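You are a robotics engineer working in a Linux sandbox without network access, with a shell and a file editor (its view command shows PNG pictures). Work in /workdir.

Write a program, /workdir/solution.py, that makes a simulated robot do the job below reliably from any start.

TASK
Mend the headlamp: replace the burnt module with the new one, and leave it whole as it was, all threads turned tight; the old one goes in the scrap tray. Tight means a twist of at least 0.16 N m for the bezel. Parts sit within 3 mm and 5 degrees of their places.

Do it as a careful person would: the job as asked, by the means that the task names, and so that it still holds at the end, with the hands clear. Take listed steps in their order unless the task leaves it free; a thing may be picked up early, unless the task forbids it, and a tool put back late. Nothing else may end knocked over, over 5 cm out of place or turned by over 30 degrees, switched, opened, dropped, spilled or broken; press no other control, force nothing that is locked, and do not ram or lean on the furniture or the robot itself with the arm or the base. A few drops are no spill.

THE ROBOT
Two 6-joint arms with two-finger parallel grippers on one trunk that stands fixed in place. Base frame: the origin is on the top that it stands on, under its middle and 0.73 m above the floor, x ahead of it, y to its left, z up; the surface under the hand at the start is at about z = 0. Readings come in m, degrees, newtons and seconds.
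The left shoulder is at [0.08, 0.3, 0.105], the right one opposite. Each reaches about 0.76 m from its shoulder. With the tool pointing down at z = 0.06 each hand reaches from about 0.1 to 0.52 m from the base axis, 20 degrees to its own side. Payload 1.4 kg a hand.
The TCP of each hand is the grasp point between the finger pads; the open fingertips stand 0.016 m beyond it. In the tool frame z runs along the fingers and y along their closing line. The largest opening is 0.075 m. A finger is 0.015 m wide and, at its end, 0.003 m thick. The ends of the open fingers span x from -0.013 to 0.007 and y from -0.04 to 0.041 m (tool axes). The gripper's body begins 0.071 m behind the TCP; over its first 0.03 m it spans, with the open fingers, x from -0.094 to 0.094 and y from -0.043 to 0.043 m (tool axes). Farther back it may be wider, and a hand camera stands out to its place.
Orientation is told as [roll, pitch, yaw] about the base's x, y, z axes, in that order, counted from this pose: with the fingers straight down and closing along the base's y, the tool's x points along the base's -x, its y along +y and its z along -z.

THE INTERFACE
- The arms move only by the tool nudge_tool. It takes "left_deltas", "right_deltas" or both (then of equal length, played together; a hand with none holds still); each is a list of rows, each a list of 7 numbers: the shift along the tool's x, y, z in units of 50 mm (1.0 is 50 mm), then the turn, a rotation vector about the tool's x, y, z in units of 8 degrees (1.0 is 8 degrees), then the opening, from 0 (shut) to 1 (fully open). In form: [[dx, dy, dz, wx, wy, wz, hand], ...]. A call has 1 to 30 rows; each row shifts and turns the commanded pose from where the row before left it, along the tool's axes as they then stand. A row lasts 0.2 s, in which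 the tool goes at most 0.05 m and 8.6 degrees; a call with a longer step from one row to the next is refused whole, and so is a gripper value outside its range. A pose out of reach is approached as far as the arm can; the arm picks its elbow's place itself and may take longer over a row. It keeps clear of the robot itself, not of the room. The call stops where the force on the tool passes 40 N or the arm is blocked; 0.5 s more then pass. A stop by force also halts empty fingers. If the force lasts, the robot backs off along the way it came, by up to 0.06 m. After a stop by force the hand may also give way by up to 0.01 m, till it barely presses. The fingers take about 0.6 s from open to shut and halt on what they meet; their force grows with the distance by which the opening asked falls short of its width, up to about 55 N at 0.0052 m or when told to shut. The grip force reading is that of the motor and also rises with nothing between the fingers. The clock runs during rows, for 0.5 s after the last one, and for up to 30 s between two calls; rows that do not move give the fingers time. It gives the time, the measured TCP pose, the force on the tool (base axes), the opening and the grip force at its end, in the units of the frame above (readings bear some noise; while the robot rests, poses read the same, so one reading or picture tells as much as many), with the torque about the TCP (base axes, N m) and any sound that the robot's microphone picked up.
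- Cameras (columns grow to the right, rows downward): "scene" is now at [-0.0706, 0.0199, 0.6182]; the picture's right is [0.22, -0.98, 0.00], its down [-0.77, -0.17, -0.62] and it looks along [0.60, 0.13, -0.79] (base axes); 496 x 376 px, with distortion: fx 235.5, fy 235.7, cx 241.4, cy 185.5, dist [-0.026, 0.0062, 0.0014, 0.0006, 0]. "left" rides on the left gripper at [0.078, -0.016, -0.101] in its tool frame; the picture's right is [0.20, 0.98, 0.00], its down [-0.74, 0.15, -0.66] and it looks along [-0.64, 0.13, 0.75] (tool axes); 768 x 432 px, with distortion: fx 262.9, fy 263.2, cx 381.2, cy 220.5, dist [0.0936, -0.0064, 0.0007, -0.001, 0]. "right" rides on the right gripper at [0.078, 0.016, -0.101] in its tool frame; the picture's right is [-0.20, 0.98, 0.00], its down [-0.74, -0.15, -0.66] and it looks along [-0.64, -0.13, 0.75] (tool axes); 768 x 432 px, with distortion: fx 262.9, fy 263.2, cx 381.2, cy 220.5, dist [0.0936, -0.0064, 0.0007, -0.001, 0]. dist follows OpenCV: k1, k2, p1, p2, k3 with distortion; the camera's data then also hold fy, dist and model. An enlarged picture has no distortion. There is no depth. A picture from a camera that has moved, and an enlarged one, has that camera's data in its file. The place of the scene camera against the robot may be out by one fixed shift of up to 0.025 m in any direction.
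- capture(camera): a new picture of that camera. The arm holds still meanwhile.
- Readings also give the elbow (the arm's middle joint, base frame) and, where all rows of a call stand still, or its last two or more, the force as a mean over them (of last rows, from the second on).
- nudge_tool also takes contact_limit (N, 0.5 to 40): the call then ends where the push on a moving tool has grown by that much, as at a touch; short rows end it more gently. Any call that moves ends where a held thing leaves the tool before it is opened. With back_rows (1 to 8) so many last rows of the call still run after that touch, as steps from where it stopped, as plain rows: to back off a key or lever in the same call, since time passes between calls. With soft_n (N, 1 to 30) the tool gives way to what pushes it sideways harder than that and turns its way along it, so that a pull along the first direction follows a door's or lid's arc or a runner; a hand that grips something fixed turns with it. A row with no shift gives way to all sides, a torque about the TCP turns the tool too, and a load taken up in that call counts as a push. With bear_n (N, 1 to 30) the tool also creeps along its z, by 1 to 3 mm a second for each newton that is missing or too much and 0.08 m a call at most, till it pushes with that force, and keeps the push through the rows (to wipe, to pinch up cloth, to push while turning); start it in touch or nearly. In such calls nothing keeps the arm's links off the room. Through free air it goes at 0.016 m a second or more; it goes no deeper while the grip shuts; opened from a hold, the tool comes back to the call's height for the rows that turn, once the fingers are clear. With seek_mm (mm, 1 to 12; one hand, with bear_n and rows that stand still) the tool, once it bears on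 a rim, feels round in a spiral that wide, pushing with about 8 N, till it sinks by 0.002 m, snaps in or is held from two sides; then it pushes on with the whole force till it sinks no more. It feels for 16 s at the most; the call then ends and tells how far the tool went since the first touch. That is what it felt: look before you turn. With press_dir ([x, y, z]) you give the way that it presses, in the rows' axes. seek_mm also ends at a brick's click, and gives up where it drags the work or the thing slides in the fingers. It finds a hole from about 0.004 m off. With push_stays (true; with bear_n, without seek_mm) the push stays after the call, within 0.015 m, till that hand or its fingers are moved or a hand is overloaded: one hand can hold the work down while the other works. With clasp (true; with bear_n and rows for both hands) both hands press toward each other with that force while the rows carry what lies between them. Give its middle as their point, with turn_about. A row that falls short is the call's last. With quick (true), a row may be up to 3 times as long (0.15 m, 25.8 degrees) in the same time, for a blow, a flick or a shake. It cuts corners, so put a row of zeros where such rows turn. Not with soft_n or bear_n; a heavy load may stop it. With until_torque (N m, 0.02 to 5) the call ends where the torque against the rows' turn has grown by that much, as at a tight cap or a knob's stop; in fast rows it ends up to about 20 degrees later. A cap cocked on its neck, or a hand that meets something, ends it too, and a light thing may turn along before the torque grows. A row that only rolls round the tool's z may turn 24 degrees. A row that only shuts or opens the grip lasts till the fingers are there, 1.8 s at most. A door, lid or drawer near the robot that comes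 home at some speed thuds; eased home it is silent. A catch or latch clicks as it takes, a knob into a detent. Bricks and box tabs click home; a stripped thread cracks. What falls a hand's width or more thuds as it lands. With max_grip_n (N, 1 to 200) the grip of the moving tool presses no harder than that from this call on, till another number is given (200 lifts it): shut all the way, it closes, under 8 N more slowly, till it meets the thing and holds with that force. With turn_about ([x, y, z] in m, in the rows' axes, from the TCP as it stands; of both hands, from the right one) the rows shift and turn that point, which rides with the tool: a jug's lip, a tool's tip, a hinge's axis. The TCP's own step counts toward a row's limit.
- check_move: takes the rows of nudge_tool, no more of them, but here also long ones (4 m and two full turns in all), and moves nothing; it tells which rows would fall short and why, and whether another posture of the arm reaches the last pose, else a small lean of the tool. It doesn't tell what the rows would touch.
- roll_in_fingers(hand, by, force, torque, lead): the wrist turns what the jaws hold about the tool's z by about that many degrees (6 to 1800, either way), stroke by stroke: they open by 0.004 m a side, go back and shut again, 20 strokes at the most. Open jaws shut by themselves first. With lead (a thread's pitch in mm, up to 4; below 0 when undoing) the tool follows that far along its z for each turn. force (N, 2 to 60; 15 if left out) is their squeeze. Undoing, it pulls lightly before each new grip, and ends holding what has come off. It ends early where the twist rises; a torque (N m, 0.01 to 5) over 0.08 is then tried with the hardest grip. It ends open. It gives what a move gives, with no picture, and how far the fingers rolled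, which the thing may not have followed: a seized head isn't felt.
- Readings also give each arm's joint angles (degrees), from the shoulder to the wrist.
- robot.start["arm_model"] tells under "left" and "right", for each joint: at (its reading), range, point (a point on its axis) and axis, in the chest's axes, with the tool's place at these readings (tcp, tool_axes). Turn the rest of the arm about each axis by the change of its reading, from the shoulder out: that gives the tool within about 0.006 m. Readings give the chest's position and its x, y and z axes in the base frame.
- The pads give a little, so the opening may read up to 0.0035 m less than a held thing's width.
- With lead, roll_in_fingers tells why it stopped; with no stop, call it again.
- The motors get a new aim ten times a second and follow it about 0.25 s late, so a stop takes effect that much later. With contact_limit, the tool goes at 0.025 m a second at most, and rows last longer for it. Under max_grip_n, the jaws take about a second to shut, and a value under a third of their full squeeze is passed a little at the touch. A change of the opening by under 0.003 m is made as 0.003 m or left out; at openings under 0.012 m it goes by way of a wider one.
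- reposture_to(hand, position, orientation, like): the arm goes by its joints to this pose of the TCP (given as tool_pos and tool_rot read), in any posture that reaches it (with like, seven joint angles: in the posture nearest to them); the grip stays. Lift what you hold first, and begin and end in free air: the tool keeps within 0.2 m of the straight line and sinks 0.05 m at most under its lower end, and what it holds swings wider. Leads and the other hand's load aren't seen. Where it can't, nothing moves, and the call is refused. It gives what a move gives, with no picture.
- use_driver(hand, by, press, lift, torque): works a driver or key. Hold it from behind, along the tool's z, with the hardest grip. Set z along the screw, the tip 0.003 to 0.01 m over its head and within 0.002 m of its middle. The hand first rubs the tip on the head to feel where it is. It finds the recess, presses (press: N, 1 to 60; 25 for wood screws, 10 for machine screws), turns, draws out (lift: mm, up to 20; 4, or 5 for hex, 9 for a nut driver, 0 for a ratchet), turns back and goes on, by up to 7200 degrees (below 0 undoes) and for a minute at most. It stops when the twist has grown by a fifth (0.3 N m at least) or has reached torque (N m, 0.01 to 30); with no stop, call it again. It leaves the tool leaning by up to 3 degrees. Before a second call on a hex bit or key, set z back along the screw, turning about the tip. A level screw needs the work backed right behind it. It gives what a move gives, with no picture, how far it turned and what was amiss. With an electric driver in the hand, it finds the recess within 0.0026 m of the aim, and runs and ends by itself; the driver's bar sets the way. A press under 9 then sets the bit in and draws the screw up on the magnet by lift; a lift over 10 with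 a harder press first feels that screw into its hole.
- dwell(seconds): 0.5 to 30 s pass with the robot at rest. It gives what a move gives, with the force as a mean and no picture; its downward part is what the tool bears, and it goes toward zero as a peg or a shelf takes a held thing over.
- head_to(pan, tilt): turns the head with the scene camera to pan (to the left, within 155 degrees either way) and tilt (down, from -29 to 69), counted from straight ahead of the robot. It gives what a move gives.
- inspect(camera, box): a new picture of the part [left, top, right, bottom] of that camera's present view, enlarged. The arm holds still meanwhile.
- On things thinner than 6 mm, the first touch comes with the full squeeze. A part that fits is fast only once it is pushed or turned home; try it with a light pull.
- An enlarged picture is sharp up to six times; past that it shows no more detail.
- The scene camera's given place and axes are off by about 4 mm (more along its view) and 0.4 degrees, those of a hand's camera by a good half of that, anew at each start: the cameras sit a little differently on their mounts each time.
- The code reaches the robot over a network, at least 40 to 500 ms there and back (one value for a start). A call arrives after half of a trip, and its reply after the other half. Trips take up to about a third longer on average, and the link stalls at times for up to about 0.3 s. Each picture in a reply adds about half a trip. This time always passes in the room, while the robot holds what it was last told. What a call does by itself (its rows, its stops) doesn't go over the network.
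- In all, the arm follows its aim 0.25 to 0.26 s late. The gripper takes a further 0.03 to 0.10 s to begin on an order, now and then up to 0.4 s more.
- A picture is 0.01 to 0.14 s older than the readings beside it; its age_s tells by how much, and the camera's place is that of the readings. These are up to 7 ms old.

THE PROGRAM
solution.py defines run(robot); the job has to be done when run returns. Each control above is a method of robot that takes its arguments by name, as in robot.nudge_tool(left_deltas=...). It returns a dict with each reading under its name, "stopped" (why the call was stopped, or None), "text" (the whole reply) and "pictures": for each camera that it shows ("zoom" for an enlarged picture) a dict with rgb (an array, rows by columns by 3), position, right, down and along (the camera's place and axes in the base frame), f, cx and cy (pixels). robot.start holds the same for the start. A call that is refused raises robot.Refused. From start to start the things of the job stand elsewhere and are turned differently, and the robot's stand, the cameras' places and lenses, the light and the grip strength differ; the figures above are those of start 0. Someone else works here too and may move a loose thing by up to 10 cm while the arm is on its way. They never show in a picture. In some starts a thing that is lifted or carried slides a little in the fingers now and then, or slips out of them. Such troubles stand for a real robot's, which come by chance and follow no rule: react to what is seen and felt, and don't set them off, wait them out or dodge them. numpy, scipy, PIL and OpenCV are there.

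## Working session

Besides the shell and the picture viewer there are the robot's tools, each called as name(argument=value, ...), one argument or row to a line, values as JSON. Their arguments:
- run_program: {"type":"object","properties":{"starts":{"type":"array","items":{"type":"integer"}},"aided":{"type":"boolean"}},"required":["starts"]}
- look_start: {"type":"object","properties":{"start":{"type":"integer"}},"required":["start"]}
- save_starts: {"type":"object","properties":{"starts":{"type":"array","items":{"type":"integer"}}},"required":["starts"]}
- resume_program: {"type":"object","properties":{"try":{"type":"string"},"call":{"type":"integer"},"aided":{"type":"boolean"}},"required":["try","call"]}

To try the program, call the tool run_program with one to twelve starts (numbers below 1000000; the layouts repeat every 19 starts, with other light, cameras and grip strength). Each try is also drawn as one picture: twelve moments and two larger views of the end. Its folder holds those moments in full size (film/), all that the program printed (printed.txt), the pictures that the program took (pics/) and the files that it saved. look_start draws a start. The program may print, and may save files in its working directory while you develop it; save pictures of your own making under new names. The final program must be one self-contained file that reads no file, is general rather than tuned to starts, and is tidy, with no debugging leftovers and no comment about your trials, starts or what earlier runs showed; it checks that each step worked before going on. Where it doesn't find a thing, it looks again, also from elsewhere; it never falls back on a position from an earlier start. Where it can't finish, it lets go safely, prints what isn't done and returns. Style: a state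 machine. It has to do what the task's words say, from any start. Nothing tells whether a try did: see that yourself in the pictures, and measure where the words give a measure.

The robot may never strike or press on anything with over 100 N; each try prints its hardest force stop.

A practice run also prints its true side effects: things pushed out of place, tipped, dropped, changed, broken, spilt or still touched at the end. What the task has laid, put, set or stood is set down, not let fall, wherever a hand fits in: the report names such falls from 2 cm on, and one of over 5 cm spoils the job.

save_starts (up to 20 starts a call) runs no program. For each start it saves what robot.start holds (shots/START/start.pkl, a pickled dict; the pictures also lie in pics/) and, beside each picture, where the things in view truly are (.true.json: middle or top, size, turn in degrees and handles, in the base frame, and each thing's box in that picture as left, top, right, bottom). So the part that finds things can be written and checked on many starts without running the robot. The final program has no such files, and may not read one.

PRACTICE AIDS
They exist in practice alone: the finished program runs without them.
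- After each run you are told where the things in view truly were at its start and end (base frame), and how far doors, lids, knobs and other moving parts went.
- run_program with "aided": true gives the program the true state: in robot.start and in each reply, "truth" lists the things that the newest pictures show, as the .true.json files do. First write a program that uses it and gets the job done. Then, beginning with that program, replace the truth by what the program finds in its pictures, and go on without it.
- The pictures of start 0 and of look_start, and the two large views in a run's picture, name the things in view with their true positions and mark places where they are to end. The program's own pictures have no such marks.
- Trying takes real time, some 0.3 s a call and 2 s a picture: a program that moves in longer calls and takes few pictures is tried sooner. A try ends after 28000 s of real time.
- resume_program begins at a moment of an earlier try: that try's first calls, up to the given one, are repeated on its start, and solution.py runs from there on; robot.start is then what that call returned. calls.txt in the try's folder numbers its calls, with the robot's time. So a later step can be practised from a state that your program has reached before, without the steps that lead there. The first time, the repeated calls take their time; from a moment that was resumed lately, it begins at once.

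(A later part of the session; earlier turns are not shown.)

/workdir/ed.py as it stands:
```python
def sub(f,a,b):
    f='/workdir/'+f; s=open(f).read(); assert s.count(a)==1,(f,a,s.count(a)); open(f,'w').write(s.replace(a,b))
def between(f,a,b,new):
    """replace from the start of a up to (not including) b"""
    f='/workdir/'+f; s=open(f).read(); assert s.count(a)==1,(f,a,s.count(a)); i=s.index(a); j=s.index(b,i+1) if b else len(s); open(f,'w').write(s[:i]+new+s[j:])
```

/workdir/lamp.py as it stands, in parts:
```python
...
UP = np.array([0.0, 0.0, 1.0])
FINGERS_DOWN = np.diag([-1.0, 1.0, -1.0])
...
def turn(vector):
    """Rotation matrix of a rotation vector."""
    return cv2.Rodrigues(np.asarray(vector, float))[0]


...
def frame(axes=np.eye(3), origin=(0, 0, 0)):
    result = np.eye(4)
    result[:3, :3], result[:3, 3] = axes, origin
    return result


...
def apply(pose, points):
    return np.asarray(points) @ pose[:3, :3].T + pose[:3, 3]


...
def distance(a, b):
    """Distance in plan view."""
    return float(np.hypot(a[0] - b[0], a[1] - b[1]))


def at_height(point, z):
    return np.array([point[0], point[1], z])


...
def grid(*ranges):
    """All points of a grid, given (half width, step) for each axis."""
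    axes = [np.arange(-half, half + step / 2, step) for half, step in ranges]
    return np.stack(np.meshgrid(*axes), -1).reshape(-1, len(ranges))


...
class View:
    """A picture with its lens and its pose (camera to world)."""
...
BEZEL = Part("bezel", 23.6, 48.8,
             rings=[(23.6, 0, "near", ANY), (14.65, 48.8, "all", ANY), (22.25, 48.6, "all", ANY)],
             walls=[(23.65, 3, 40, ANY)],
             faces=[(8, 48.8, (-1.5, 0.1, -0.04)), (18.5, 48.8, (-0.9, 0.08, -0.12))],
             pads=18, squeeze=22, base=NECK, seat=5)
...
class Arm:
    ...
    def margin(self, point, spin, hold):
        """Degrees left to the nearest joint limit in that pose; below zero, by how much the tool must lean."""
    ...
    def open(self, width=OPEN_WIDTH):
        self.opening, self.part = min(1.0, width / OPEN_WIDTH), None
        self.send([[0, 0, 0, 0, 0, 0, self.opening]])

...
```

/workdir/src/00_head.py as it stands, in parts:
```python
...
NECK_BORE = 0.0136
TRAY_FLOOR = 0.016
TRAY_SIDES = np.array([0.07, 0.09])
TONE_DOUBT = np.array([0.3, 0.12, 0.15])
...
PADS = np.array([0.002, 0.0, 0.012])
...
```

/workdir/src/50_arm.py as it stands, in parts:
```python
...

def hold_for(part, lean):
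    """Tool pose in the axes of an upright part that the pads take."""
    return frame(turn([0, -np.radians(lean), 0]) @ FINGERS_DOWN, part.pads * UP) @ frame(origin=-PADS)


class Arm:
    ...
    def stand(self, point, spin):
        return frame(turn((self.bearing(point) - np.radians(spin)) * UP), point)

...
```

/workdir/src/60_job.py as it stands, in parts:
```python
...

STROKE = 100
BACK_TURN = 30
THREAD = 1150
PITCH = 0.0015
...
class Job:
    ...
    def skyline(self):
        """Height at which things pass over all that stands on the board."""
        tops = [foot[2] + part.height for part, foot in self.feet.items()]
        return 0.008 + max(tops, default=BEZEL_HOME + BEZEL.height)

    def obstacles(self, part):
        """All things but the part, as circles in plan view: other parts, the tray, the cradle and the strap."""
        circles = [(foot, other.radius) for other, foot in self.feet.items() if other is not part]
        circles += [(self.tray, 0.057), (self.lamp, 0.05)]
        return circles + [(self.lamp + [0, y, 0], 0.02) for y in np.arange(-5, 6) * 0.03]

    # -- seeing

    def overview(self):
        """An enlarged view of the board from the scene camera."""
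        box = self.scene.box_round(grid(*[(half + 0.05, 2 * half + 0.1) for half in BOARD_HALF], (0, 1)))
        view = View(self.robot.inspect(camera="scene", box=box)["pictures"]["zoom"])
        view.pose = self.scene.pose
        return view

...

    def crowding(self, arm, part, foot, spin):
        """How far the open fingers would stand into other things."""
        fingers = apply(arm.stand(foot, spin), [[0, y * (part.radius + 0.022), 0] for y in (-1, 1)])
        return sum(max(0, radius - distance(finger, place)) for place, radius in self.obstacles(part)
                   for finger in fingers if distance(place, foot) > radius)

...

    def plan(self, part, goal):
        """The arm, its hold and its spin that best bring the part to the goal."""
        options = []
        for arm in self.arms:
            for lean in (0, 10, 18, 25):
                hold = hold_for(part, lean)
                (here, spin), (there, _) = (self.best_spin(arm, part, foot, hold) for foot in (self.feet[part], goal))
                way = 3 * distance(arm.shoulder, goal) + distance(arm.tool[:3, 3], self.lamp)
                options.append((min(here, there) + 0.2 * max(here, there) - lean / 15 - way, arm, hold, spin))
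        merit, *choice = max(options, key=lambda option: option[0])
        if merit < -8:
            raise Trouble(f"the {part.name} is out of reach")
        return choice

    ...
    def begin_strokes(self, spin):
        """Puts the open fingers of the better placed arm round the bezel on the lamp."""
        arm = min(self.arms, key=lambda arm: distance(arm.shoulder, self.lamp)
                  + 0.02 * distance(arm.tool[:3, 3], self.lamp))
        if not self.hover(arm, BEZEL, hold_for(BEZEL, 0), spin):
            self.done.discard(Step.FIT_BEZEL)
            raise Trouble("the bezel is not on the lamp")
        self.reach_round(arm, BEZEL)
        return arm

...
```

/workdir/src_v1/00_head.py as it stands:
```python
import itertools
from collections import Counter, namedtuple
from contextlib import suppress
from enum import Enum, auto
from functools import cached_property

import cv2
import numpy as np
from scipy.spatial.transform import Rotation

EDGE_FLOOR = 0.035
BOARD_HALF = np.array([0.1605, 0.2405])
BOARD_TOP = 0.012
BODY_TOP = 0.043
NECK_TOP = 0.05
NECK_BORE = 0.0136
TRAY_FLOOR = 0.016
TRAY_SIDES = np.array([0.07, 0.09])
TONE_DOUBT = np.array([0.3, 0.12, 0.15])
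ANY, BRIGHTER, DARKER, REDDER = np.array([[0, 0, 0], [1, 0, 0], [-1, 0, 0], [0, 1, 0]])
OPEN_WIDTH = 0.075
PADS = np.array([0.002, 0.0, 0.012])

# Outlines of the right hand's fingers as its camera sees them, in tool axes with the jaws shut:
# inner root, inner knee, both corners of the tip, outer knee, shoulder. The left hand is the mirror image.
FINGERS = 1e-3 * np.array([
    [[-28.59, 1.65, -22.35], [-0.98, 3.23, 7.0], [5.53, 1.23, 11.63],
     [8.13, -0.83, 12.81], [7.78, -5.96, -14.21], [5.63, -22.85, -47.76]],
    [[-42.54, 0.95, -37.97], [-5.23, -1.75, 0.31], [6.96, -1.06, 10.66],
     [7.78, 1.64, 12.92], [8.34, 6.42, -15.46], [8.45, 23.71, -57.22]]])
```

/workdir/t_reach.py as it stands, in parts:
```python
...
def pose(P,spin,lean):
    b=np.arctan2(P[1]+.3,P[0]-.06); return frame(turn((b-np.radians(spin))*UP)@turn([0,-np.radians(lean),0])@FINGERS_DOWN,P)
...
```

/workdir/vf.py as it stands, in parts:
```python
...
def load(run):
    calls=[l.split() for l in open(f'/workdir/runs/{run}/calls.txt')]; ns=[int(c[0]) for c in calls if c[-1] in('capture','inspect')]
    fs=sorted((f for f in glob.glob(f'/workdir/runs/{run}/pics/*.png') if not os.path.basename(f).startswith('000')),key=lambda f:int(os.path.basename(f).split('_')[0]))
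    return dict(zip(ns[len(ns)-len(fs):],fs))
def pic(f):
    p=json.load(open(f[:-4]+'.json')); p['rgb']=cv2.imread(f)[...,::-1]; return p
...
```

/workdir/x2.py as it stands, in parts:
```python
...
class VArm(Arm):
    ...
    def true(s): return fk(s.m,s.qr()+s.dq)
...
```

run_program(
  starts=[300,301,302,303,304,305,306,307,308,309,310,311],
)

```text
start 300: the program ran to its end; ended at 752 s after 424 calls; force stops 0; side effects: none; picture: runs/033_start300/film.png
truly, at the start (base frame, m): new module middle [0.421, -0.187, 0.023], turned 125.0 degrees; lens middle [0.32, 0.0, 0.08], turned -90.0 degrees; bezel middle [0.32, 0.0, 0.067], turned -90.0 degrees; scrap tray top [0.415, 0.185, 0.016], turned -90.0 degrees; scrap tray middle [0.415, 0.185, 0.022], turned -90.0 degrees; headlamp board middle [0.365, 0.0, 0.012], turned -90.0 degrees; headlamp body middle [0.319, 0.0, 0.031], turned -90.0 degrees; headlamp leaflet middle [0.633, 0.0, 0.133], turned -90.0 degrees
truly, at the end (base frame, m): lens middle [0.32, -0.001, 0.08], turned -91.0 degrees; bezel middle [0.32, 0.0, 0.067], turned 12.0 degrees; burnt module middle [0.416, 0.187, 0.027], turned -58.0 degrees; scrap tray top [0.415, 0.185, 0.016], turned -90.0 degrees; scrap tray middle [0.415, 0.185, 0.022], turned -90.0 degrees; headlamp body middle [0.319, 0.0, 0.031], turned -91.0 degrees; headlamp board middle [0.365, 0.0, 0.012], turned -90.0 degrees
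The headlamp is mended and the burnt module is in the scrap tray.

start 301: the program ran to its end; ended at 549 s after 380 calls; force stops 0; side effects: none; picture: runs/033_start301/film.png
truly, at the start (base frame, m): new module middle [0.436, -0.279, 0.023], turned -108.0 degrees; lens middle [0.32, -0.1, 0.08], turned -90.0 degrees; bezel middle [0.32, -0.1, 0.067], turned -90.0 degrees; scrap tray top [0.415, 0.085, 0.016], turned -90.0 degrees; headlamp board middle [0.365, -0.1, 0.012], turned -90.0 degrees; headlamp body middle [0.319, -0.1, 0.031], turned -90.0 degrees; scrap tray middle [0.415, 0.085, 0.022], turned -90.0 degrees; headlamp leaflet middle [0.633, -0.1, 0.133], turned -90.0 degrees
truly, at the end (base frame, m): new module middle [0.319, -0.1, 0.054], turned -16.0 degrees; lens middle [0.319, -0.1, 0.08], turned -92.0 degrees; bezel middle [0.32, -0.1, 0.067], turned 26.0 degrees; burnt module middle [0.414, 0.085, 0.027], turned -64.0 degrees; scrap tray top [0.415, 0.085, 0.016], turned -90.0 degrees; headlamp body middle [0.319, -0.1, 0.031], turned -91.0 degrees; headlamp board middle [0.365, -0.1, 0.012], turned -90.0 degrees; scrap tray middle [0.415, 0.085, 0.022], turned -90.0 degrees; headlamp leaflet middle [0.633, -0.1, 0.133], turned -90.0 degrees
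The headlamp is mended and the burnt module is in the scrap tray.

start 302: the program ran to its end; ended at 612 s after 402 calls; force stops 0; side effects: none; picture: runs/033_start302/film.png
truly, at the start (base frame, m): new module middle [0.456, -0.082, 0.023], turned 136.0 degrees; lens middle [0.32, 0.0, 0.08], turned -90.0 degrees; bezel middle [0.32, 0.0, 0.067], turned -90.0 degrees; scrap tray top [0.415, 0.185, 0.016], turned -90.0 degrees; scrap tray middle [0.415, 0.185, 0.022], turned -90.0 degrees; headlamp board middle [0.365, 0.0, 0.012], turned -90.0 degrees; headlamp body middle [0.319, 0.0, 0.031], turned -90.0 degrees; headlamp leaflet middle [0.633, 0.0, 0.133], turned -90.0 degrees
truly, at the end (base frame, m): new module middle [0.319, 0.0, 0.054], turned 155.0 degrees; lens middle [0.319, 0.0, 0.08], turned -76.0 degrees; bezel middle [0.32, 0.0, 0.067], turned 26.0 degrees; burnt module middle [0.418, 0.185, 0.027], turned -55.0 degrees; scrap tray top [0.415, 0.185, 0.016], turned -90.0 degrees; scrap tray middle [0.415, 0.185, 0.022], turned -90.0 degrees; headlamp body middle [0.319, 0.0, 0.031], turned -91.0 degrees; headlamp board middle [0.365, 0.0, 0.012], turned -90.0 degrees
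The headlamp is mended and the burnt module is in the scrap tray.

start 303: the program ran to its end; ended at 547 s after 399 calls; force stops 0; side effects: none; picture: runs/033_start303/film.png
truly, at the start (base frame, m): new module middle [0.394, 0.005, 0.023], turned 124.0 degrees; lens middle [0.32, 0.05, 0.08], turned -90.0 degrees; bezel middle [0.32, 0.05, 0.067], turned -90.0 degrees; scrap tray top [0.415, 0.235, 0.016], turned -90.0 degrees; scrap tray middle [0.415, 0.235, 0.022], turned -90.0 degrees; headlamp board middle [0.365, 0.05, 0.012], turned -90.0 degrees; headlamp body middle [0.319, 0.05, 0.031], turned -90.0 degrees; headlamp leaflet middle [0.633, 0.05, 0.133], turned -90.0 degrees
truly, at the end (base frame, m): lens middle [0.319, 0.05, 0.08], turned -146.0 degrees; bezel middle [0.32, 0.05, 0.067], turned 30.0 degrees; burnt module middle [0.416, 0.235, 0.027], turned -55.0 degrees; scrap tray top [0.415, 0.235, 0.016], turned -90.0 degrees; scrap tray middle [0.415, 0.235, 0.022], turned -90.0 degrees; headlamp body middle [0.319, 0.05, 0.031], turned -91.0 degrees; headlamp board middle [0.365, 0.05, 0.012], turned -90.0 degrees
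The headlamp is mended and the burnt module is in the scrap tray.

start 304: the program ran to its end; ended at 562 s after 391 calls; force stops 0; side effects: none; picture: runs/033_start304/film.png
truly, at the start (base frame, m): new module middle [0.402, -0.144, 0.023], turned 163.0 degrees; lens middle [0.32, -0.1, 0.08], turned -90.0 degrees; bezel middle [0.32, -0.1, 0.067], turned -90.0 degrees; scrap tray top [0.415, 0.085, 0.016], turned -90.0 degrees; headlamp board middle [0.365, -0.1, 0.012], turned -90.0 degrees; headlamp body middle [0.319, -0.1, 0.031], turned -90.0 degrees; scrap tray middle [0.415, 0.085, 0.022], turned -90.0 degrees; headlamp leaflet middle [0.633, -0.1, 0.133], turned -90.0 degrees
truly, at the end (base frame, m): new module middle [0.319, -0.1, 0.054], turned 176.0 degrees; lens middle [0.319, -0.1, 0.08], turned -90.0 degrees; bezel middle [0.32, -0.1, 0.067], turned 25.0 degrees; burnt module middle [0.415, 0.084, 0.027], turned -61.0 degrees; scrap tray top [0.415, 0.085, 0.016], turned -90.0 degrees; headlamp body middle [0.319, -0.1, 0.031], turned -91.0 degrees; headlamp board middle [0.365, -0.1, 0.012], turned -90.0 degrees; scrap tray middle [0.415, 0.085, 0.022], turned -90.0 degrees; headlamp leaflet middle [0.633, -0.1, 0.133], turned -90.0 degrees
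The headlamp is mended and the burnt module is in the scrap tray.

start 305: the program ran to its end; ended at 529 s after 406 calls; force stops 0; side effects: none; picture: runs/033_start305/film.png
truly, at the start (base frame, m): new module middle [0.392, -0.086, 0.023], turned -175.0 degrees; lens middle [0.27, -0.05, 0.08], turned -90.0 degrees; bezel middle [0.27, -0.05, 0.067], turned -90.0 degrees; scrap tray top [0.365, 0.135, 0.016], turned -90.0 degrees; scrap tray middle [0.365, 0.135, 0.022], turned -90.0 degrees; headlamp board middle [0.315, -0.05, 0.012], turned -90.0 degrees; headlamp body middle [0.269, -0.05, 0.031], turned -90.0 degrees; headlamp leaflet middle [0.583, -0.05, 0.133], turned -90.0 degrees
truly, at the end (base frame, m): new module middle [0.269, -0.05, 0.054], turned 142.0 degrees; reflector middle [0.269, -0.05, 0.067], turned -90.0 degrees; lens middle [0.269, -0.05, 0.08], turned -91.0 degrees; bezel middle [0.27, -0.05, 0.067], turned 53.0 degrees; burnt module middle [0.365, 0.134, 0.027], turned 3.0 degrees; scrap tray top [0.365, 0.135, 0.016], turned -90.0 degrees; scrap tray middle [0.365, 0.135, 0.022], turned -90.0 degrees; headlamp body middle [0.269, -0.05, 0.031], turned -91.0 degrees; headlamp board middle [0.315, -0.05, 0.012], turned -90.0 degrees; headlamp leaflet middle [0.583, -0.05, 0.133], turned -90.0 degrees
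The headlamp is mended and the burnt module is in the scrap tray.

start 306: the program ran to its end; ended at 566 s after 390 calls; force stops 0; side effects: none; picture: runs/033_start306/film.png
truly, at the start (base frame, m): new module middle [0.424, -0.172, 0.023], turned -56.0 degrees; lens middle [0.32, 0.0, 0.08], turned -90.0 degrees; bezel middle [0.32, 0.0, 0.067], turned -90.0 degrees; scrap tray top [0.415, 0.185, 0.016], turned -90.0 degrees; scrap tray middle [0.415, 0.185, 0.022], turned -90.0 degrees; headlamp board middle [0.365, 0.0, 0.012], turned -90.0 degrees; headlamp body middle [0.319, 0.0, 0.031], turned -90.0 degrees; headlamp leaflet middle [0.633, 0.0, 0.133], turned -90.0 degrees
truly, at the end (base frame, m): lens middle [0.318, 0.0, 0.08], turned -81.0 degrees; bezel middle [0.32, 0.0, 0.067], turned 26.0 degrees; burnt module middle [0.417, 0.187, 0.027], turned -56.0 degrees; scrap tray top [0.415, 0.185, 0.016], turned -90.0 degrees; scrap tray middle [0.415, 0.185, 0.022], turned -90.0 degrees; headlamp body middle [0.319, 0.0, 0.031], turned -91.0 degrees; headlamp board middle [0.365, 0.0, 0.012], turned -90.0 degrees
The headlamp is mended and the burnt module is in the scrap tray.

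start 307: the program ran to its end; ended at 531 s after 396 calls; force stops 0; side effects: none; picture: runs/033_start307/film.png
truly, at the start (base frame, m): new module middle [0.386, -0.207, 0.023], turned 118.0 degrees; lens middle [0.27, -0.05, 0.08], turned -90.0 degrees; bezel middle [0.27, -0.05, 0.067], turned -90.0 degrees; scrap tray top [0.374, -0.081, 0.016], turned -142.0 degrees; scrap tray middle [0.374, -0.081, 0.022], turned -142.0 degrees; headlamp board middle [0.315, -0.05, 0.012], turned -90.0 degrees; headlamp body middle [0.269, -0.05, 0.031], turned -90.0 degrees; headlamp leaflet middle [0.583, -0.05, 0.133], turned -90.0 degrees
truly, at the end (base frame, m): new module middle [0.269, -0.05, 0.054], turned 152.0 degrees; lens middle [0.269, -0.05, 0.08], turned -96.0 degrees; bezel middle [0.27, -0.05, 0.067], turned -24.0 degrees; burnt module middle [0.375, -0.082, 0.027], turned -168.0 degrees; scrap tray top [0.374, -0.081, 0.016], turned -142.0 degrees; scrap tray middle [0.374, -0.081, 0.022], turned -142.0 degrees; headlamp body middle [0.269, -0.05, 0.031], turned -91.0 degrees; headlamp board middle [0.315, -0.05, 0.012], turned -90.0 degrees; headlamp leaflet middle [0.583, -0.05, 0.133], turned -90.0 degrees
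The headlamp is mended and the burnt module is in the scrap tray.

start 308: the program ran to its end; ended at 549 s after 425 calls; force stops 0; side effects: none; picture: runs/033_start308/film.png
truly, at the start (base frame, m): new module middle [0.329, -0.15, 0.023], turned 168.0 degrees; lens middle [0.22, 0.0, 0.08], turned -90.0 degrees; bezel middle [0.22, 0.0, 0.067], turned -90.0 degrees; scrap tray top [0.316, 0.021, 0.016], turned -118.0 degrees; scrap tray middle [0.316, 0.021, 0.022], turned -118.0 degrees; headlamp leaflet middle [0.533, 0.0, 0.133], turned -90.0 degrees; headlamp board middle [0.265, 0.0, 0.012], turned -90.0 degrees; headlamp body middle [0.219, 0.0, 0.031], turned -90.0 degrees
truly, at the end (base frame, m): new module middle [0.22, 0.0, 0.054], turned -162.0 degrees; lens middle [0.219, 0.0, 0.08], turned -93.0 degrees; bezel middle [0.22, 0.0, 0.067], turned 39.0 degrees; burnt module middle [0.318, 0.021, 0.027], turned -160.0 degrees; scrap tray top [0.316, 0.021, 0.016], turned -118.0 degrees; scrap tray middle [0.316, 0.021, 0.022], turned -118.0 degrees; headlamp board middle [0.265, 0.0, 0.012], turned -90.0 degrees; headlamp body middle [0.219, 0.0, 0.031], turned -91.0 degrees; headlamp leaflet middle [0.533, 0.0, 0.133], turned -90.0 degrees
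The headlamp is mended and the burnt module is in the scrap tray.

start 309: the program ran to its end; ended at 535 s after 395 calls; force stops 0; side effects: none; picture: runs/033_start309/film.png
truly, at the start (base frame, m): new module middle [0.471, -0.144, 0.023], turned 138.0 degrees; lens middle [0.32, -0.05, 0.08], turned -90.0 degrees; bezel middle [0.32, -0.05, 0.067], turned -90.0 degrees; scrap tray top [0.415, 0.135, 0.016], turned -90.0 degrees; scrap tray middle [0.415, 0.135, 0.022], turned -90.0 degrees; headlamp board middle [0.365, -0.05, 0.012], turned -90.0 degrees; headlamp body middle [0.319, -0.05, 0.031], turned -90.0 degrees; headlamp leaflet middle [0.633, -0.05, 0.133], turned -90.0 degrees
truly, at the end (base frame, m): new module middle [0.319, -0.05, 0.054], turned 159.0 degrees; reflector middle [0.319, -0.051, 0.067], turned -90.0 degrees; lens middle [0.319, -0.05, 0.08], turned -89.0 degrees; bezel middle [0.32, -0.05, 0.067], turned 28.0 degrees; burnt module middle [0.417, 0.135, 0.027], turned -58.0 degrees; scrap tray top [0.415, 0.135, 0.016], turned -90.0 degrees; scrap tray middle [0.415, 0.135, 0.022], turned -90.0 degrees; headlamp body middle [0.319, -0.05, 0.031], turned -91.0 degrees; headlamp board middle [0.365, -0.05, 0.012], turned -90.0 degrees
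truly, parts that move: light switch rocker turns from -7 (shut) to 7 (open) degrees: 7 at the start, 7 to 7 on the way, 7 at the end
The headlamp is mended and the burnt module is in the scrap tray.

start 310: the program ran to its end; ended at 573 s after 412 calls; force stops 0; side effects: none; picture: runs/033_start310/film.png
truly, at the start (base frame, m): new module middle [0.434, -0.12, 0.023], turned -35.0 degrees; lens middle [0.32, -0.05, 0.08], turned -90.0 degrees; bezel middle [0.32, -0.05, 0.067], turned -90.0 degrees; scrap tray top [0.415, 0.135, 0.016], turned -90.0 degrees; scrap tray middle [0.415, 0.135, 0.022], turned -90.0 degrees; headlamp board middle [0.365, -0.05, 0.012], turned -90.0 degrees; headlamp body middle [0.319, -0.05, 0.031], turned -90.0 degrees; headlamp leaflet middle [0.633, -0.05, 0.133], turned -90.0 degrees
truly, at the end (base frame, m): new module middle [0.319, -0.05, 0.054], turned -19.0 degrees; lens middle [0.32, -0.05, 0.08], turned -153.0 degrees; bezel middle [0.32, -0.05, 0.067], turned 27.0 degrees; burnt module middle [0.418, 0.133, 0.027], turned -60.0 degrees; scrap tray top [0.415, 0.135, 0.016], turned -90.0 degrees; scrap tray middle [0.415, 0.135, 0.022], turned -90.0 degrees; headlamp body middle [0.319, -0.05, 0.031], turned -91.0 degrees; headlamp board middle [0.365, -0.05, 0.012], turned -90.0 degrees
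The headlamp is mended and the burnt module is in the scrap tray.

start 311: the program ran to its end; ended at 538 s after 385 calls; force stops 0; side effects: none; picture: runs/033_start311/film.png
truly, at the start (base frame, m): new module middle [0.428, -0.112, 0.023], turned 96.0 degrees; lens middle [0.32, 0.0, 0.08], turned -90.0 degrees; bezel middle [0.32, 0.0, 0.067], turned -90.0 degrees; scrap tray top [0.415, 0.185, 0.016], turned -90.0 degrees; scrap tray middle [0.415, 0.185, 0.022], turned -90.0 degrees; headlamp board middle [0.365, 0.0, 0.012], turned -90.0 degrees; headlamp body middle [0.319, 0.0, 0.031], turned -90.0 degrees; headlamp leaflet middle [0.633, 0.0, 0.133], turned -90.0 degrees
truly, at the end (base frame, m): new module middle [0.319, 0.0, 0.054], turned 117.0 degrees; lens middle [0.319, 0.0, 0.08], turned -91.0 degrees; bezel middle [0.32, 0.0, 0.067], turned 32.0 degrees; burnt module middle [0.418, 0.184, 0.027], turned -29.0 degrees; scrap tray top [0.415, 0.185, 0.016], turned -90.0 degrees; scrap tray middle [0.415, 0.185, 0.022], turned -90.0 degrees; headlamp body middle [0.319, 0.0, 0.031], turned -91.0 degrees; headlamp board middle [0.365, 0.0, 0.012], turned -90.0 degrees
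The headlamp is mended and the burnt module is in the scrap tray.
```

View /workdir/runs/033_start303/film.png

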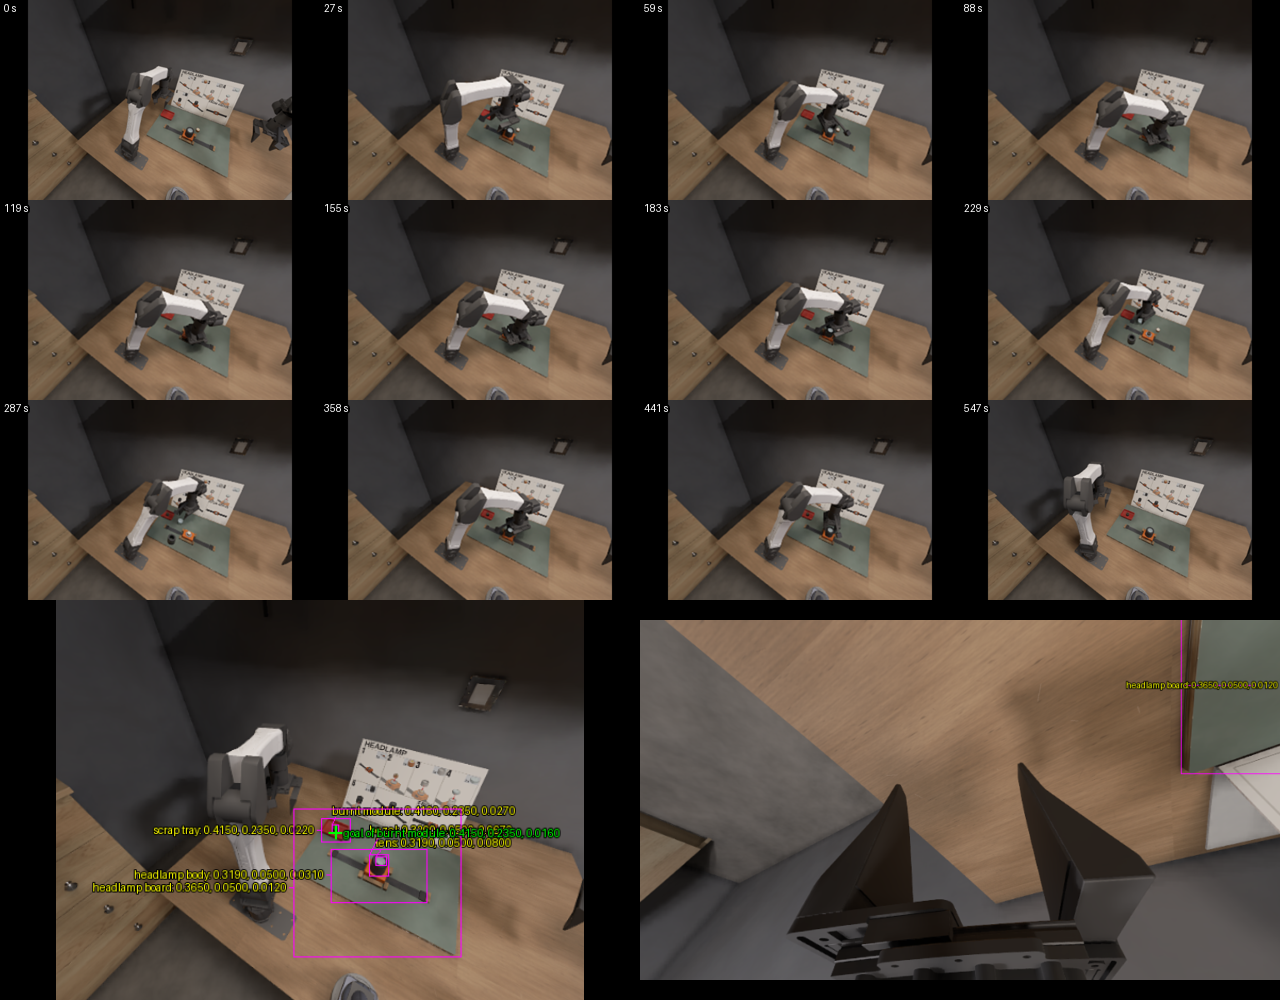

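```bash
cd /workdir && cp lamp.py lamp_033.py; ls runs/033_start303/film; cat exp.py | head -60
```

```text
00_0s.png
01_27s.png
02_59s.png
03_88s.png
04_119s.png
05_155s.png
06_183s.png
07_229s.png
08_287s.png
09_358s.png
10_441s.png
11_547s.png
from dev import *
def holding(side,part,lean=0,spin=0):
    def script(job):
        for a in job.arms:
            a.chain.limits[2,0]=STRAIGHTEST_ELBOW; a.read(G['last']); a.command=a.goal=a.angles
        arm=job.arms[side=='right']; arm.part,arm.opening,arm.hold,arm.spin=part,0.,hold_for(part,lean),spin
        job.vacated=job.feet.pop(part)
        try: job.regard(arm); job.check_reflector(arm); out('NO ALARM')
        except Trouble: pass
        job.step=Step.RECOVER; job.run()
    return script
SCRIPTS={355:('029_start213/state_196_FIT_OPTICS.pkl',holding('left',OPTICS)),
         351:('029_start215/state_202_FIT_OPTICS.pkl',holding('right',OPTICS))}
```

```bash
cd /workdir && python3 vf.py 032_start227 200 203 205 209 && python3 - <<'E'
import pickle,numpy as np
s=pickle.load(open('shots/0/start.pkl','rb'))
m=s['arm_model']['left']; print(m['range'],m['at']); print(np.round(m['point'],3),np.round(m['axis'],2),m['tcp'])
E
cp pics/m.png pics/m1.png; python3 - <<'E'
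import cv2,numpy as np
ims=[cv2.imread(f) for f in ['/workdir/runs/033_start303/film/00_0s.png','/workdir/runs/033_start303/film/07_229s.png']]
print(ims[0].shape)
cv2.imwrite('/workdir/pics/m2.png',np.hstack([cv2.resize(i,None,fx=1.5,fy=1.5,interpolation=cv2.INTER_CUBIC) for i in ims]))
E
```

```text
[[-148.0, 173.0], [-88.0, 118.0], [0.0, 0.0], [2.0, 175.0], [-88.0, 88.0], [2.0, 178.0], [-118.0, 118.0]] [0.48, 25.51, 0.0, 73.65, 81.73, 89.54, 0.57]
[[ 0.06   0.3   -0.041]
 [ 0.08   0.3    0.   ]
 [ 0.08   0.3    0.   ]
 [ 0.194  0.299  0.238]
 [ 0.445  0.297  0.259]
 [ 0.483  0.296  0.184]
 [ 0.443  0.296  0.149]] [[ 0.    0.   -1.  ]
 [ 0.01  1.    0.  ]
 [ 0.    0.    0.  ]
 [ 0.01  1.    0.  ]
 [ 0.01  1.    0.  ]
 [ 1.   -0.01 -0.02]
 [ 0.02  0.01  1.  ]] [0.3974, 0.2954, 0.019]
(400, 640, 3)
```

View /workdir/pics/m1.png

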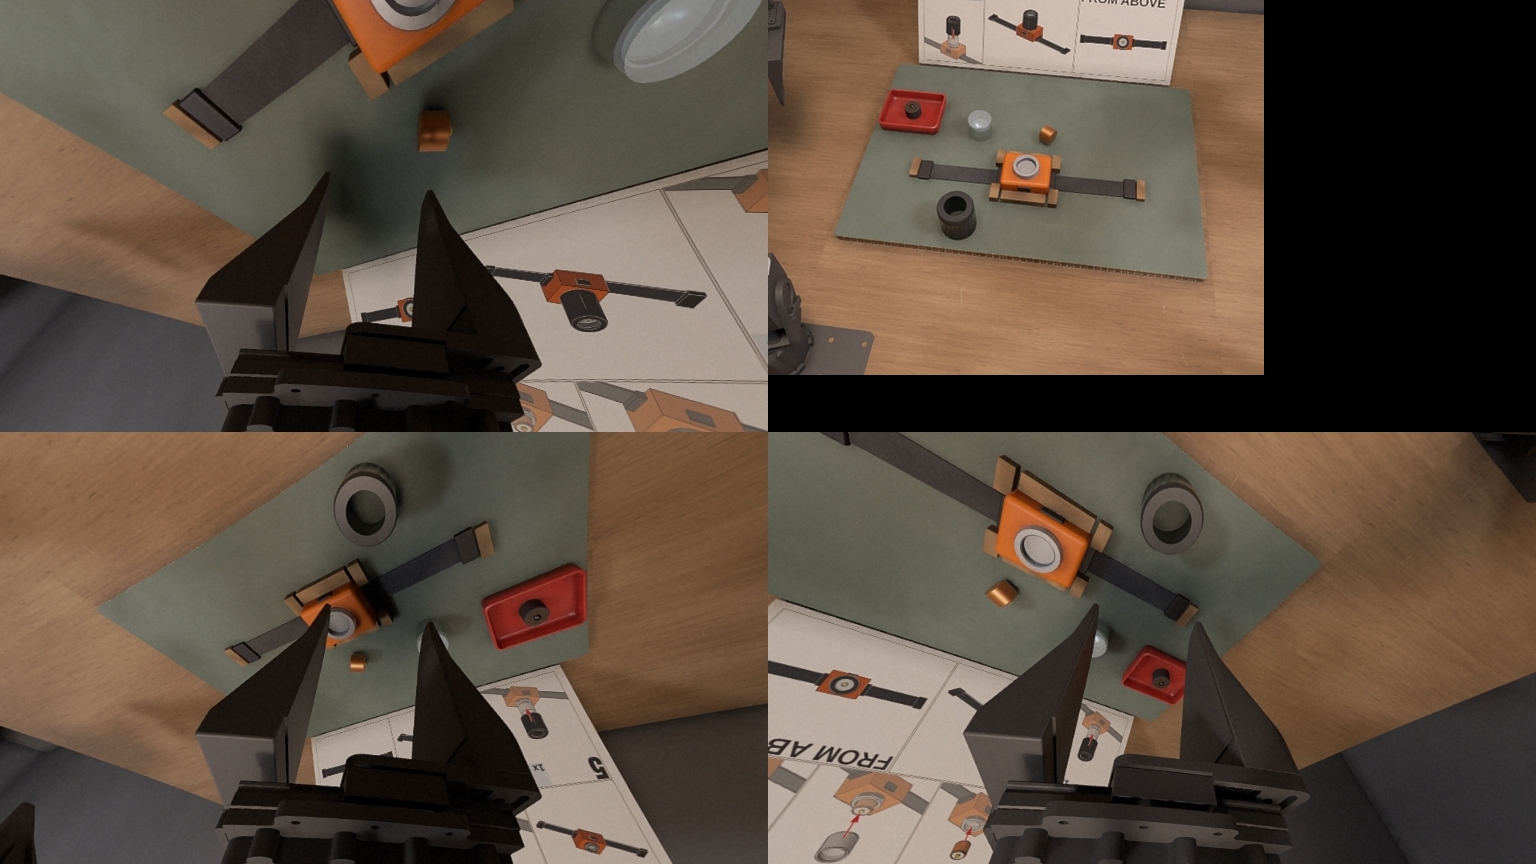

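View /workdir/pics/m2.png

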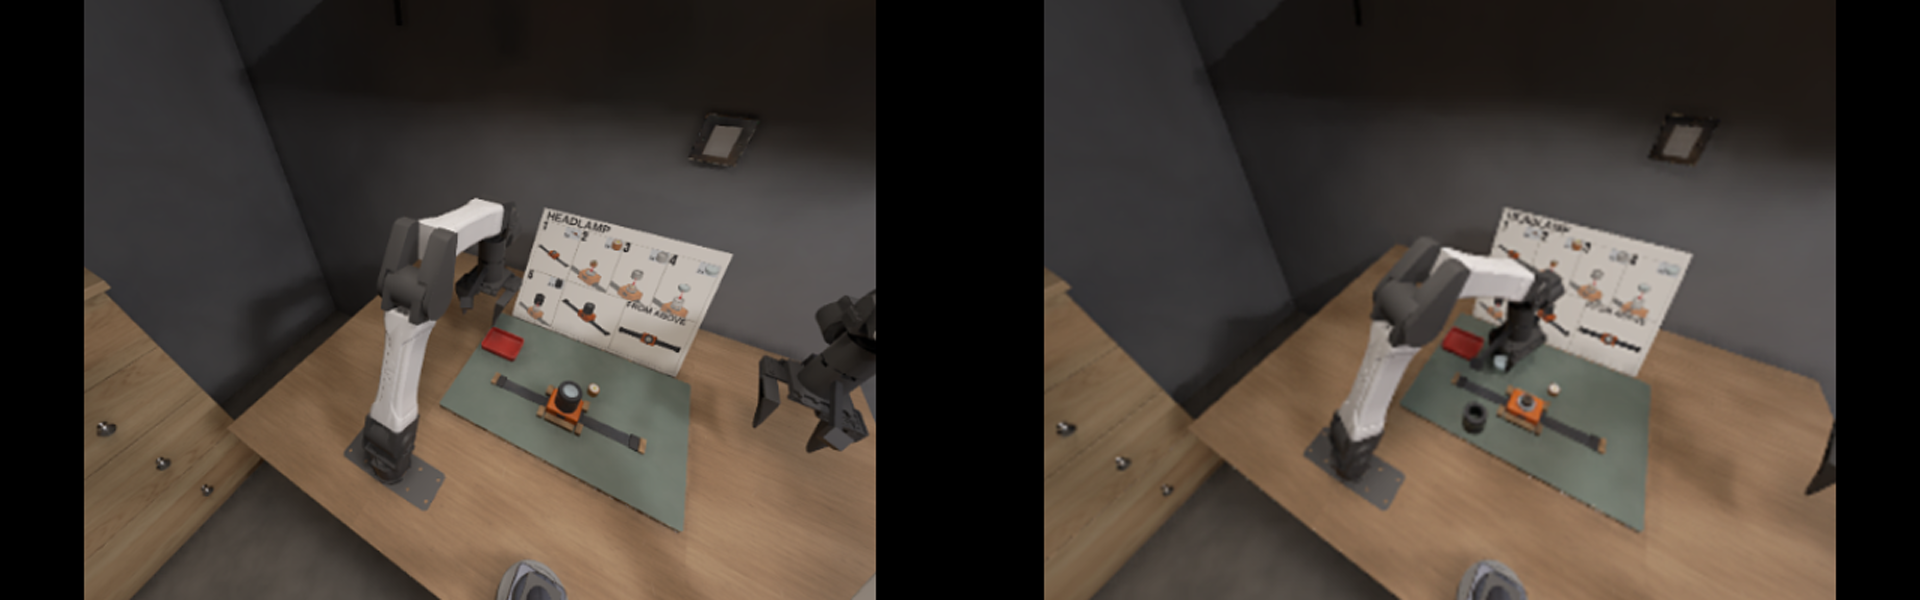

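```bash
cd /workdir && python3 t_slip.py 021 022 023 024 028 029 | cut -c1-260; for r in 022 024 029; do for d in runs/${r}_*; do grep -H "left the tool\|left the fingers" $d/dbg.txt | grep TROUBLE | sed -e 's/; the comm.*//' | cut -c1-170; done; done
```

```text
022_start0 ['318:FIT_BEZEL move4 bezel dz-4 t3 z89'] []
022_start18 ['131:PARK_OPTICS move1 reflec dz-15 t6 z53', '134:PARK_OPTICS move2 reflec dz-71 t72 z0', '135:PARK_OPTICS move3 reflec dz-32 t90 z-4'] ['168:new module moved 64']
022_start5 ['106:PARK_BEZEL move4 bezel dz-9 t1 z87', '129:PARK_OPTICS move2 reflec dz-7 t0 z62', '133:PARK_OPTICS move4 reflec dz-5 t4 z14', '159:SCRAP_OLD move2 burnt  dz4 t0 z72'] []
024_start11 ['160:SCRAP_OLD move2 burnt  dz4 t1 z75'] []
024_start201 ['114:PARK_BEZEL move1 bezel dz-4 t1 z61'] []
024_start206 [] ['185:new module moved 21', '186:new module moved 48']
028_start201 ['173:SCRAP_OLD move2 burnt  dz4 t0 z72'] []
029_start211 ['201:FIT_NEW move3 new mo dz-6 t1 z63'] []
029_start213 ['208:FIT_OPTICS move1 reflec dz-30 t4 z40'] ['284:lens moved 25']
029_start215 ['168:SCRAP_OLD move3 burnt  dz-1 t1 z24', '213:FIT_OPTICS move1 reflec dz-7 t5 z61', '218:FIT_OPTICS move2 reflec dz-6 t5 z64', '223:FIT_OPTICS move4 reflec dz-6 t5 z63'] []
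029_start217 ['190:FIT_NEW move2 new mo dz-4 t0 z65'] []
029_start218 ['621:FIT_BEZEL move18 bezel dz-6 t3 z47'] ['237:bezel moved 43']
```

```bash
cd /workdir && cat t_snap.py; ls runs/032_start219/*.pkl runs/032_start227/*RECOVER*; cat > t_lean.py <<'E'
from t_snap import *
job=load('032_start227/state_169_FIT_NEW.pkl')
a=job.arms[0]
def H(p,lean): return frame(turn([0,-np.radians(lean),0])@FINGERS_DOWN,p*UP)@frame(origin=-PADS)
for r in (.2,.25,.3,.35,.4):
    print('r',r)
    for spin in (0,30,60,75,90,-60,-90):
        row=[]
        for lean in (-35,-25,-15,0,15,25,35):
            p=a.shoulder+r*np.array([.85,-.527,0])
            row.append('%4.0f/%-4.0f'%tuple(a.margin(at_height(p,z),spin,H(.015,lean)) for z in (.01,.075)))
        print('  %4d'%spin,*row)
E
python3 t_lean.py
```

```text
import pickle,sys,numpy as np,lamp
from lamp import *
np.set_printoptions(suppress=True,linewidth=200,precision=1,floatmode='fixed')
SHAPES={s.name:s for s in vars(lamp).values() if isinstance(s,Shape)}
def load(path):
    class Up(pickle.Unpickler):
        def persistent_load(s,p): return None if p=='robot' else SHAPES[p]
    return Up(open('/workdir/runs/'+path,'rb')).load()
runs/032_start219/fits.pkl
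runs/032_start219/shakes.pkl
runs/032_start219/state_0_SURVEY.pkl
runs/032_start219/state_116_PARK_OPTICS.pkl
runs/032_start219/state_141_SCRAP_OLD.pkl
runs/032_start219/state_165_FIT_NEW.pkl
runs/032_start219/state_190_FIT_OPTICS.pkl
runs/032_start219/state_20_UNSCREW.pkl
runs/032_start219/state_222_FIT_BEZEL.pkl
runs/032_start219/state_247_TIGHTEN.pkl
runs/032_start219/state_359_WITHDRAW.pkl
runs/032_start219/state_82_PARK_BEZEL.pkl
runs/032_start227/state_180_RECOVER.pkl
runs/032_start227/state_195_RECOVER.pkl
runs/032_start227/state_216_RECOVER.pkl
runs/032_start227/state_236_RECOVER.pkl
runs/032_start227/state_256_RECOVER.pklTraceback (most recent call last):
  File "/workdir/t_lean.py", line 3, in <module>
    a=job.arms[0]
      ^^^^^^^^
AttributeError: 'tuple' object has no attribute 'arms'
```

```bash
cd /workdir && sed -i "s/^job=load/job,_=load/" t_lean.py && python3 t_lean.py
```

```text
r 0.2
     0    3/-12    12/-3     20/5      20/17     15/20     11/17      8/14  
    30    6/-8     14/-0     21/7      19/17     15/20     12/17      9/15  
    60   14/0      20/5      21/10     18/17     16/21     14/19     13/18  
    75   20/5      20/9      19/12     17/16     16/18     15/17     15/15  
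    90   19/10     18/13     17/15     16/16     16/14     17/11      7/7   
   -60   14/0      20/5      21/10     18/17     16/21     14/19     13/18  
   -90   19/11     18/13     17/15     16/16     16/14     15/11      5/5   
r 0.25
     0   -4/-17     6/-7     16/2      24/16     19/23     15/20     11/16  
    30   -0/-13     9/-5     18/4      24/17     19/24     15/20     12/17  
    60   10/-3     17/3      23/9      23/17     20/23     18/23     16/21  
    75   17/4      23/8      24/12     22/17     20/19     19/20     19/19  
    90   23/12     22/14     21/16     21/17     21/16     19/13     10/9   
   -60   10/-3     17/3      23/9      22/17     20/23     18/23     16/21  
   -90   23/12     22/14     21/16     20/17     21/15     17/13      9/9   
r 0.3
     0  -12/-22    -2/-13    10/-3     27/14     23/28     19/23     14/19  
    30   -8/-18     1/-10    12/-1     28/14     23/28     20/24     16/20  
    60    4/-7     12/-1     20/6      28/15     24/23     22/27     20/25  
    75   13/1      19/6      24/10     26/16     25/19     24/20     23/20  
    90   24/11     27/13     26/15     25/16     25/15     20/13     13/9   
   -60    4/-7     12/-1     20/6      28/15     24/23     22/27     20/25  
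   -90   24/11     26/14     26/15     25/16     25/15     19/13     11/9   
r 0.35
     0  -19/-29   -10/-19     1/-9     21/8      28/24     23/28     18/23  
    30  -15/-24    -6/-15     4/-7     22/9      28/24     24/28     20/24  
    60   -3/-11     5/-6     14/-0     24/11     28/21     27/26     25/28  
    75    7/-3     14/1      20/6      25/12     27/16     28/18     28/19  
    90   20/8      24/10     26/12     26/13     26/12     21/10     15/7   
   -60   -3/-11     5/-6     14/-0     24/11     28/21     27/26     25/28  
   -90   21/8      24/11     26/12     26/13     25/12     19/10     13/6   
r 0.4
     0  -27/-35   -17/-26    -8/-16    13/-1     23/18     28/24     23/27  
    30  -22/-30   -14/-22    -5/-13    14/-0     23/18     28/23     25/28  
    60   -9/-16    -4/-11     4/-6     16/4      21/16     24/20     27/22  
    75   -1/-8      6/-4     12/-1     18/6      21/11     22/14     23/16  
    90   15/2      18/5      19/7      20/7      20/6      19/4      15/1   
   -60   -9/-16    -3/-11     4/-6     16/4      21/16     24/20     27/22  
   -90   15/2      18/5      19/7      20/7      20/6      19/4      15/1   
```

```bash
cd /workdir && cp -r src src_v2 && python3 - <<'E'
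from ed import *
J='src/60_job.py'; A='src/50_arm.py'
sub(A,'''def hold_for(part, lean):
    """Tool pose in the axes of an upright part that the pads take."""
    return frame(turn([0, -np.radians(lean), 0]) @ FINGERS_DOWN, part.pads * UP) @ frame(origin=-PADS)
''','''def hold_for(pads, lean):
    """Tool pose in the axes of an upright part that the pads take so high over its foot."""
    return frame(turn([0, -np.radians(lean), 0]) @ FINGERS_DOWN, pads * UP) @ frame(origin=-PADS)
''')
sub(J,"hold = hold_for(part, lean)","hold = hold_for(part.pads, lean)")
sub(J,"hold_for(BEZEL, 0)","hold_for(BEZEL.pads, 0)")
between(J,"    def obstacles(self, part):","    # -- seeing",'''    def obstacles(self, part):
        """All things but the part as posts, each a top and a radius: other parts, the tray, the cradle, the strap."""
        posts = [(foot + other.height * UP, other.radius) for other, foot in self.feet.items() if other is not part]
        posts += [(at_height(self.tray, TRAY_RIM), 0.057), (self.lamp, 0.05)]
        return posts + [(at_height(self.lamp + [0, y, 0], STRAP_TOP), 0.02) for y in np.arange(-5, 6) * 0.03]

''')
between(J,"    def crowding(self","    def plan(self",'''    def crowding(self, part, pose, hold):
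        """How far the open fingers and the back of the hand would stand into other things."""
        fingers = apply(pose, [[0, y * (part.radius + 0.022), 0] for y in (-1, 1)])
        points = np.vstack([fingers, apply(pose @ hold, HAND)])
        return sum(np.minimum(radius - np.linalg.norm((points - top)[:, :2], axis=1), top[2] - points[:, 2]).max(initial=0)
                   for top, radius in self.obstacles(part) if distance(top, pose[:3, 3]) > radius)

    def best_spin(self, arm, part, foot, hold, spins=SPINS):
        """Merit and spin for handling the part at that place; a spin that has failed counts less."""
        on_lamp = distance(foot, self.lamp) < 0.012
        high = at_height(foot, max(self.skyline(), foot[2] + part.height + 0.008))
        back = BACK_TURN if on_lamp and part is BEZEL else 0

        def merit(spin):
            reach = min(6, arm.margin(foot, spin, hold), arm.margin(high, spin - back, hold))
            crowding = 0 if on_lamp else self.crowding(part, arm.stand(foot, spin), hold)
            return reach - abs(spin) / 100 - 200 * crowding - self.tried[arm, spin]

        return max((merit(spin), spin) for spin in spins)

''')
sub(J,"BACK_TURN = 30\n","SPINS = (0, -30, 30, -60, 60, -90, 90, -STROKE, STROKE)\nBACK_TURN = 30\n")
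H='src/00_head.py'
sub(H,"TRAY_FLOOR = 0.016\n","STRAP_TOP = 0.03\nTRAY_FLOOR = 0.016\nTRAY_RIM = 0.032\n")
sub(J,"STROKE = 100\n","""# Points just off the gripper's underside and the sloping backs of its fingers, in tool axes.
HAND = np.vstack([grid((0.094, 0.0235), (0.075, 0.025), (0, 1)) - 0.066 * UP,
                  np.linspace([-0.015, 0, 0.008], [-0.09, 0, -0.062], 5)[:, None] + [[0, -0.035, 0], [0, 0.035, 0]]])
STROKE = 100
""".replace("np.linspace([-0.015, 0, 0.008], [-0.09, 0, -0.062], 5)[:, None] + [[0, -0.035, 0], [0, 0.035, 0]]","*(np.linspace([-0.015, y, 0.008], [-0.09, y, -0.062], 5) for y in (-0.03, 0, 0.03))"))
E
python3 build.py; grep -h "TRUTH.*\(strap\|cradle\)" runs/032_start219/dbg.txt | head -2; python3 - <<'E'
import json
for t in json.load(open('/workdir/shots/0/pics/000_scene.true.json')): print(t if isinstance(t,dict) else t)
E
```

```text
time_s
things
```

```bash
cd /workdir && python3 - <<'E'
import json
for t in json.load(open('/workdir/shots/0/pics/000_scene.true.json'))['things']: print({k:v for k,v in t.items() if k not in('box',)})
E
```

```text
{'name': 'new module', 'centre': [0.402, -0.144, 0.023], 'size': [0.024, 0.024, 0.021], 'yaw': 163.0, 'tilt': 0, 'foot_top_z': [0.012, 0.033]}
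{'name': 'lens', 'centre': [0.32, -0.1, 0.08], 'size': [0.035, 0.035, 0.016], 'yaw': -90.0, 'tilt': 0, 'foot_top_z': [0.072, 0.088]}
{'name': 'bezel', 'centre': [0.32, -0.1, 0.067], 'size': [0.047, 0.047, 0.048], 'yaw': -90.0, 'tilt': 0, 'foot_top_z': [0.043, 0.092]}
{'name': 'scrap tray', 'top': [0.415, 0.085, 0.016], 'size': [0.082, 0.062], 'yaw': -90.0}
{'name': 'headlamp board', 'centre': [0.365, -0.1, 0.012], 'size': [0.48, 0.32, 0.024], 'yaw': -90.0, 'tilt': 0, 'foot_top_z': [0.0, 0.024]}
{'name': 'headlamp body', 'centre': [0.319, -0.1, 0.031], 'size': [0.304, 0.054, 0.038], 'yaw': -90.0, 'tilt': 0, 'foot_top_z': [0.012, 0.05]}
{'name': 'scrap tray', 'centre': [0.415, 0.085, 0.022], 'size': [0.09, 0.07, 0.02], 'yaw': -90.0, 'tilt': 0, 'foot_top_z': [0.012, 0.032]}
{'name': 'headlamp leaflet', 'centre': [0.633, -0.1, 0.133], 'size': [0.42, 0.193, 0.265], 'yaw': -90.0, 'tilt': 0, 'foot_top_z': [0.0, 0.265]}
```

```bash
cd /workdir && cat > t_col2.py <<'E'
from vf import *
import t_snap
job,G=t_snap.load('032_start227/state_216_RECOVER.pkl')
files=load('032_start227')
ims=[]
for n,box in ((200,(400,95,470,165)),(203,(255,110,305,160)),(205,(335,205,385,255)),(209,(205,130,265,190))):
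    v=View(pic(files[n])); x0,y0,x1,y1=box
    t=(v.tones-v.board_tones)[y0:y1,x0:x1]; m=t[...,1]>.45
    print(n,np.percentile(t[m],[10,50,90],axis=0).round(2).tolist())
    ims.append(cv2.resize(v.rgb[y0:y1,x0:x1].astype(np.uint8),(350,350),interpolation=cv2.INTER_CUBIC))
cv2.imwrite('pics/m.png',np.hstack(ims)[...,::-1])
E
python3 t_col2.py
```

```text
200 [[-0.9, 0.53, 0.27], [-0.62, 0.66, 0.34], [-0.14, 0.81, 0.37]]
203 [[-0.59, 0.49, 0.24], [-0.04, 0.59, 0.33], [0.16, 0.8, 0.52]]
205 [[-0.74, 0.47, 0.21], [-0.11, 0.59, 0.33], [0.14, 0.76, 0.4]]
209 [[-0.53, 0.48, 0.23], [-0.1, 0.61, 0.34], [0.16, 0.72, 0.4]]
```

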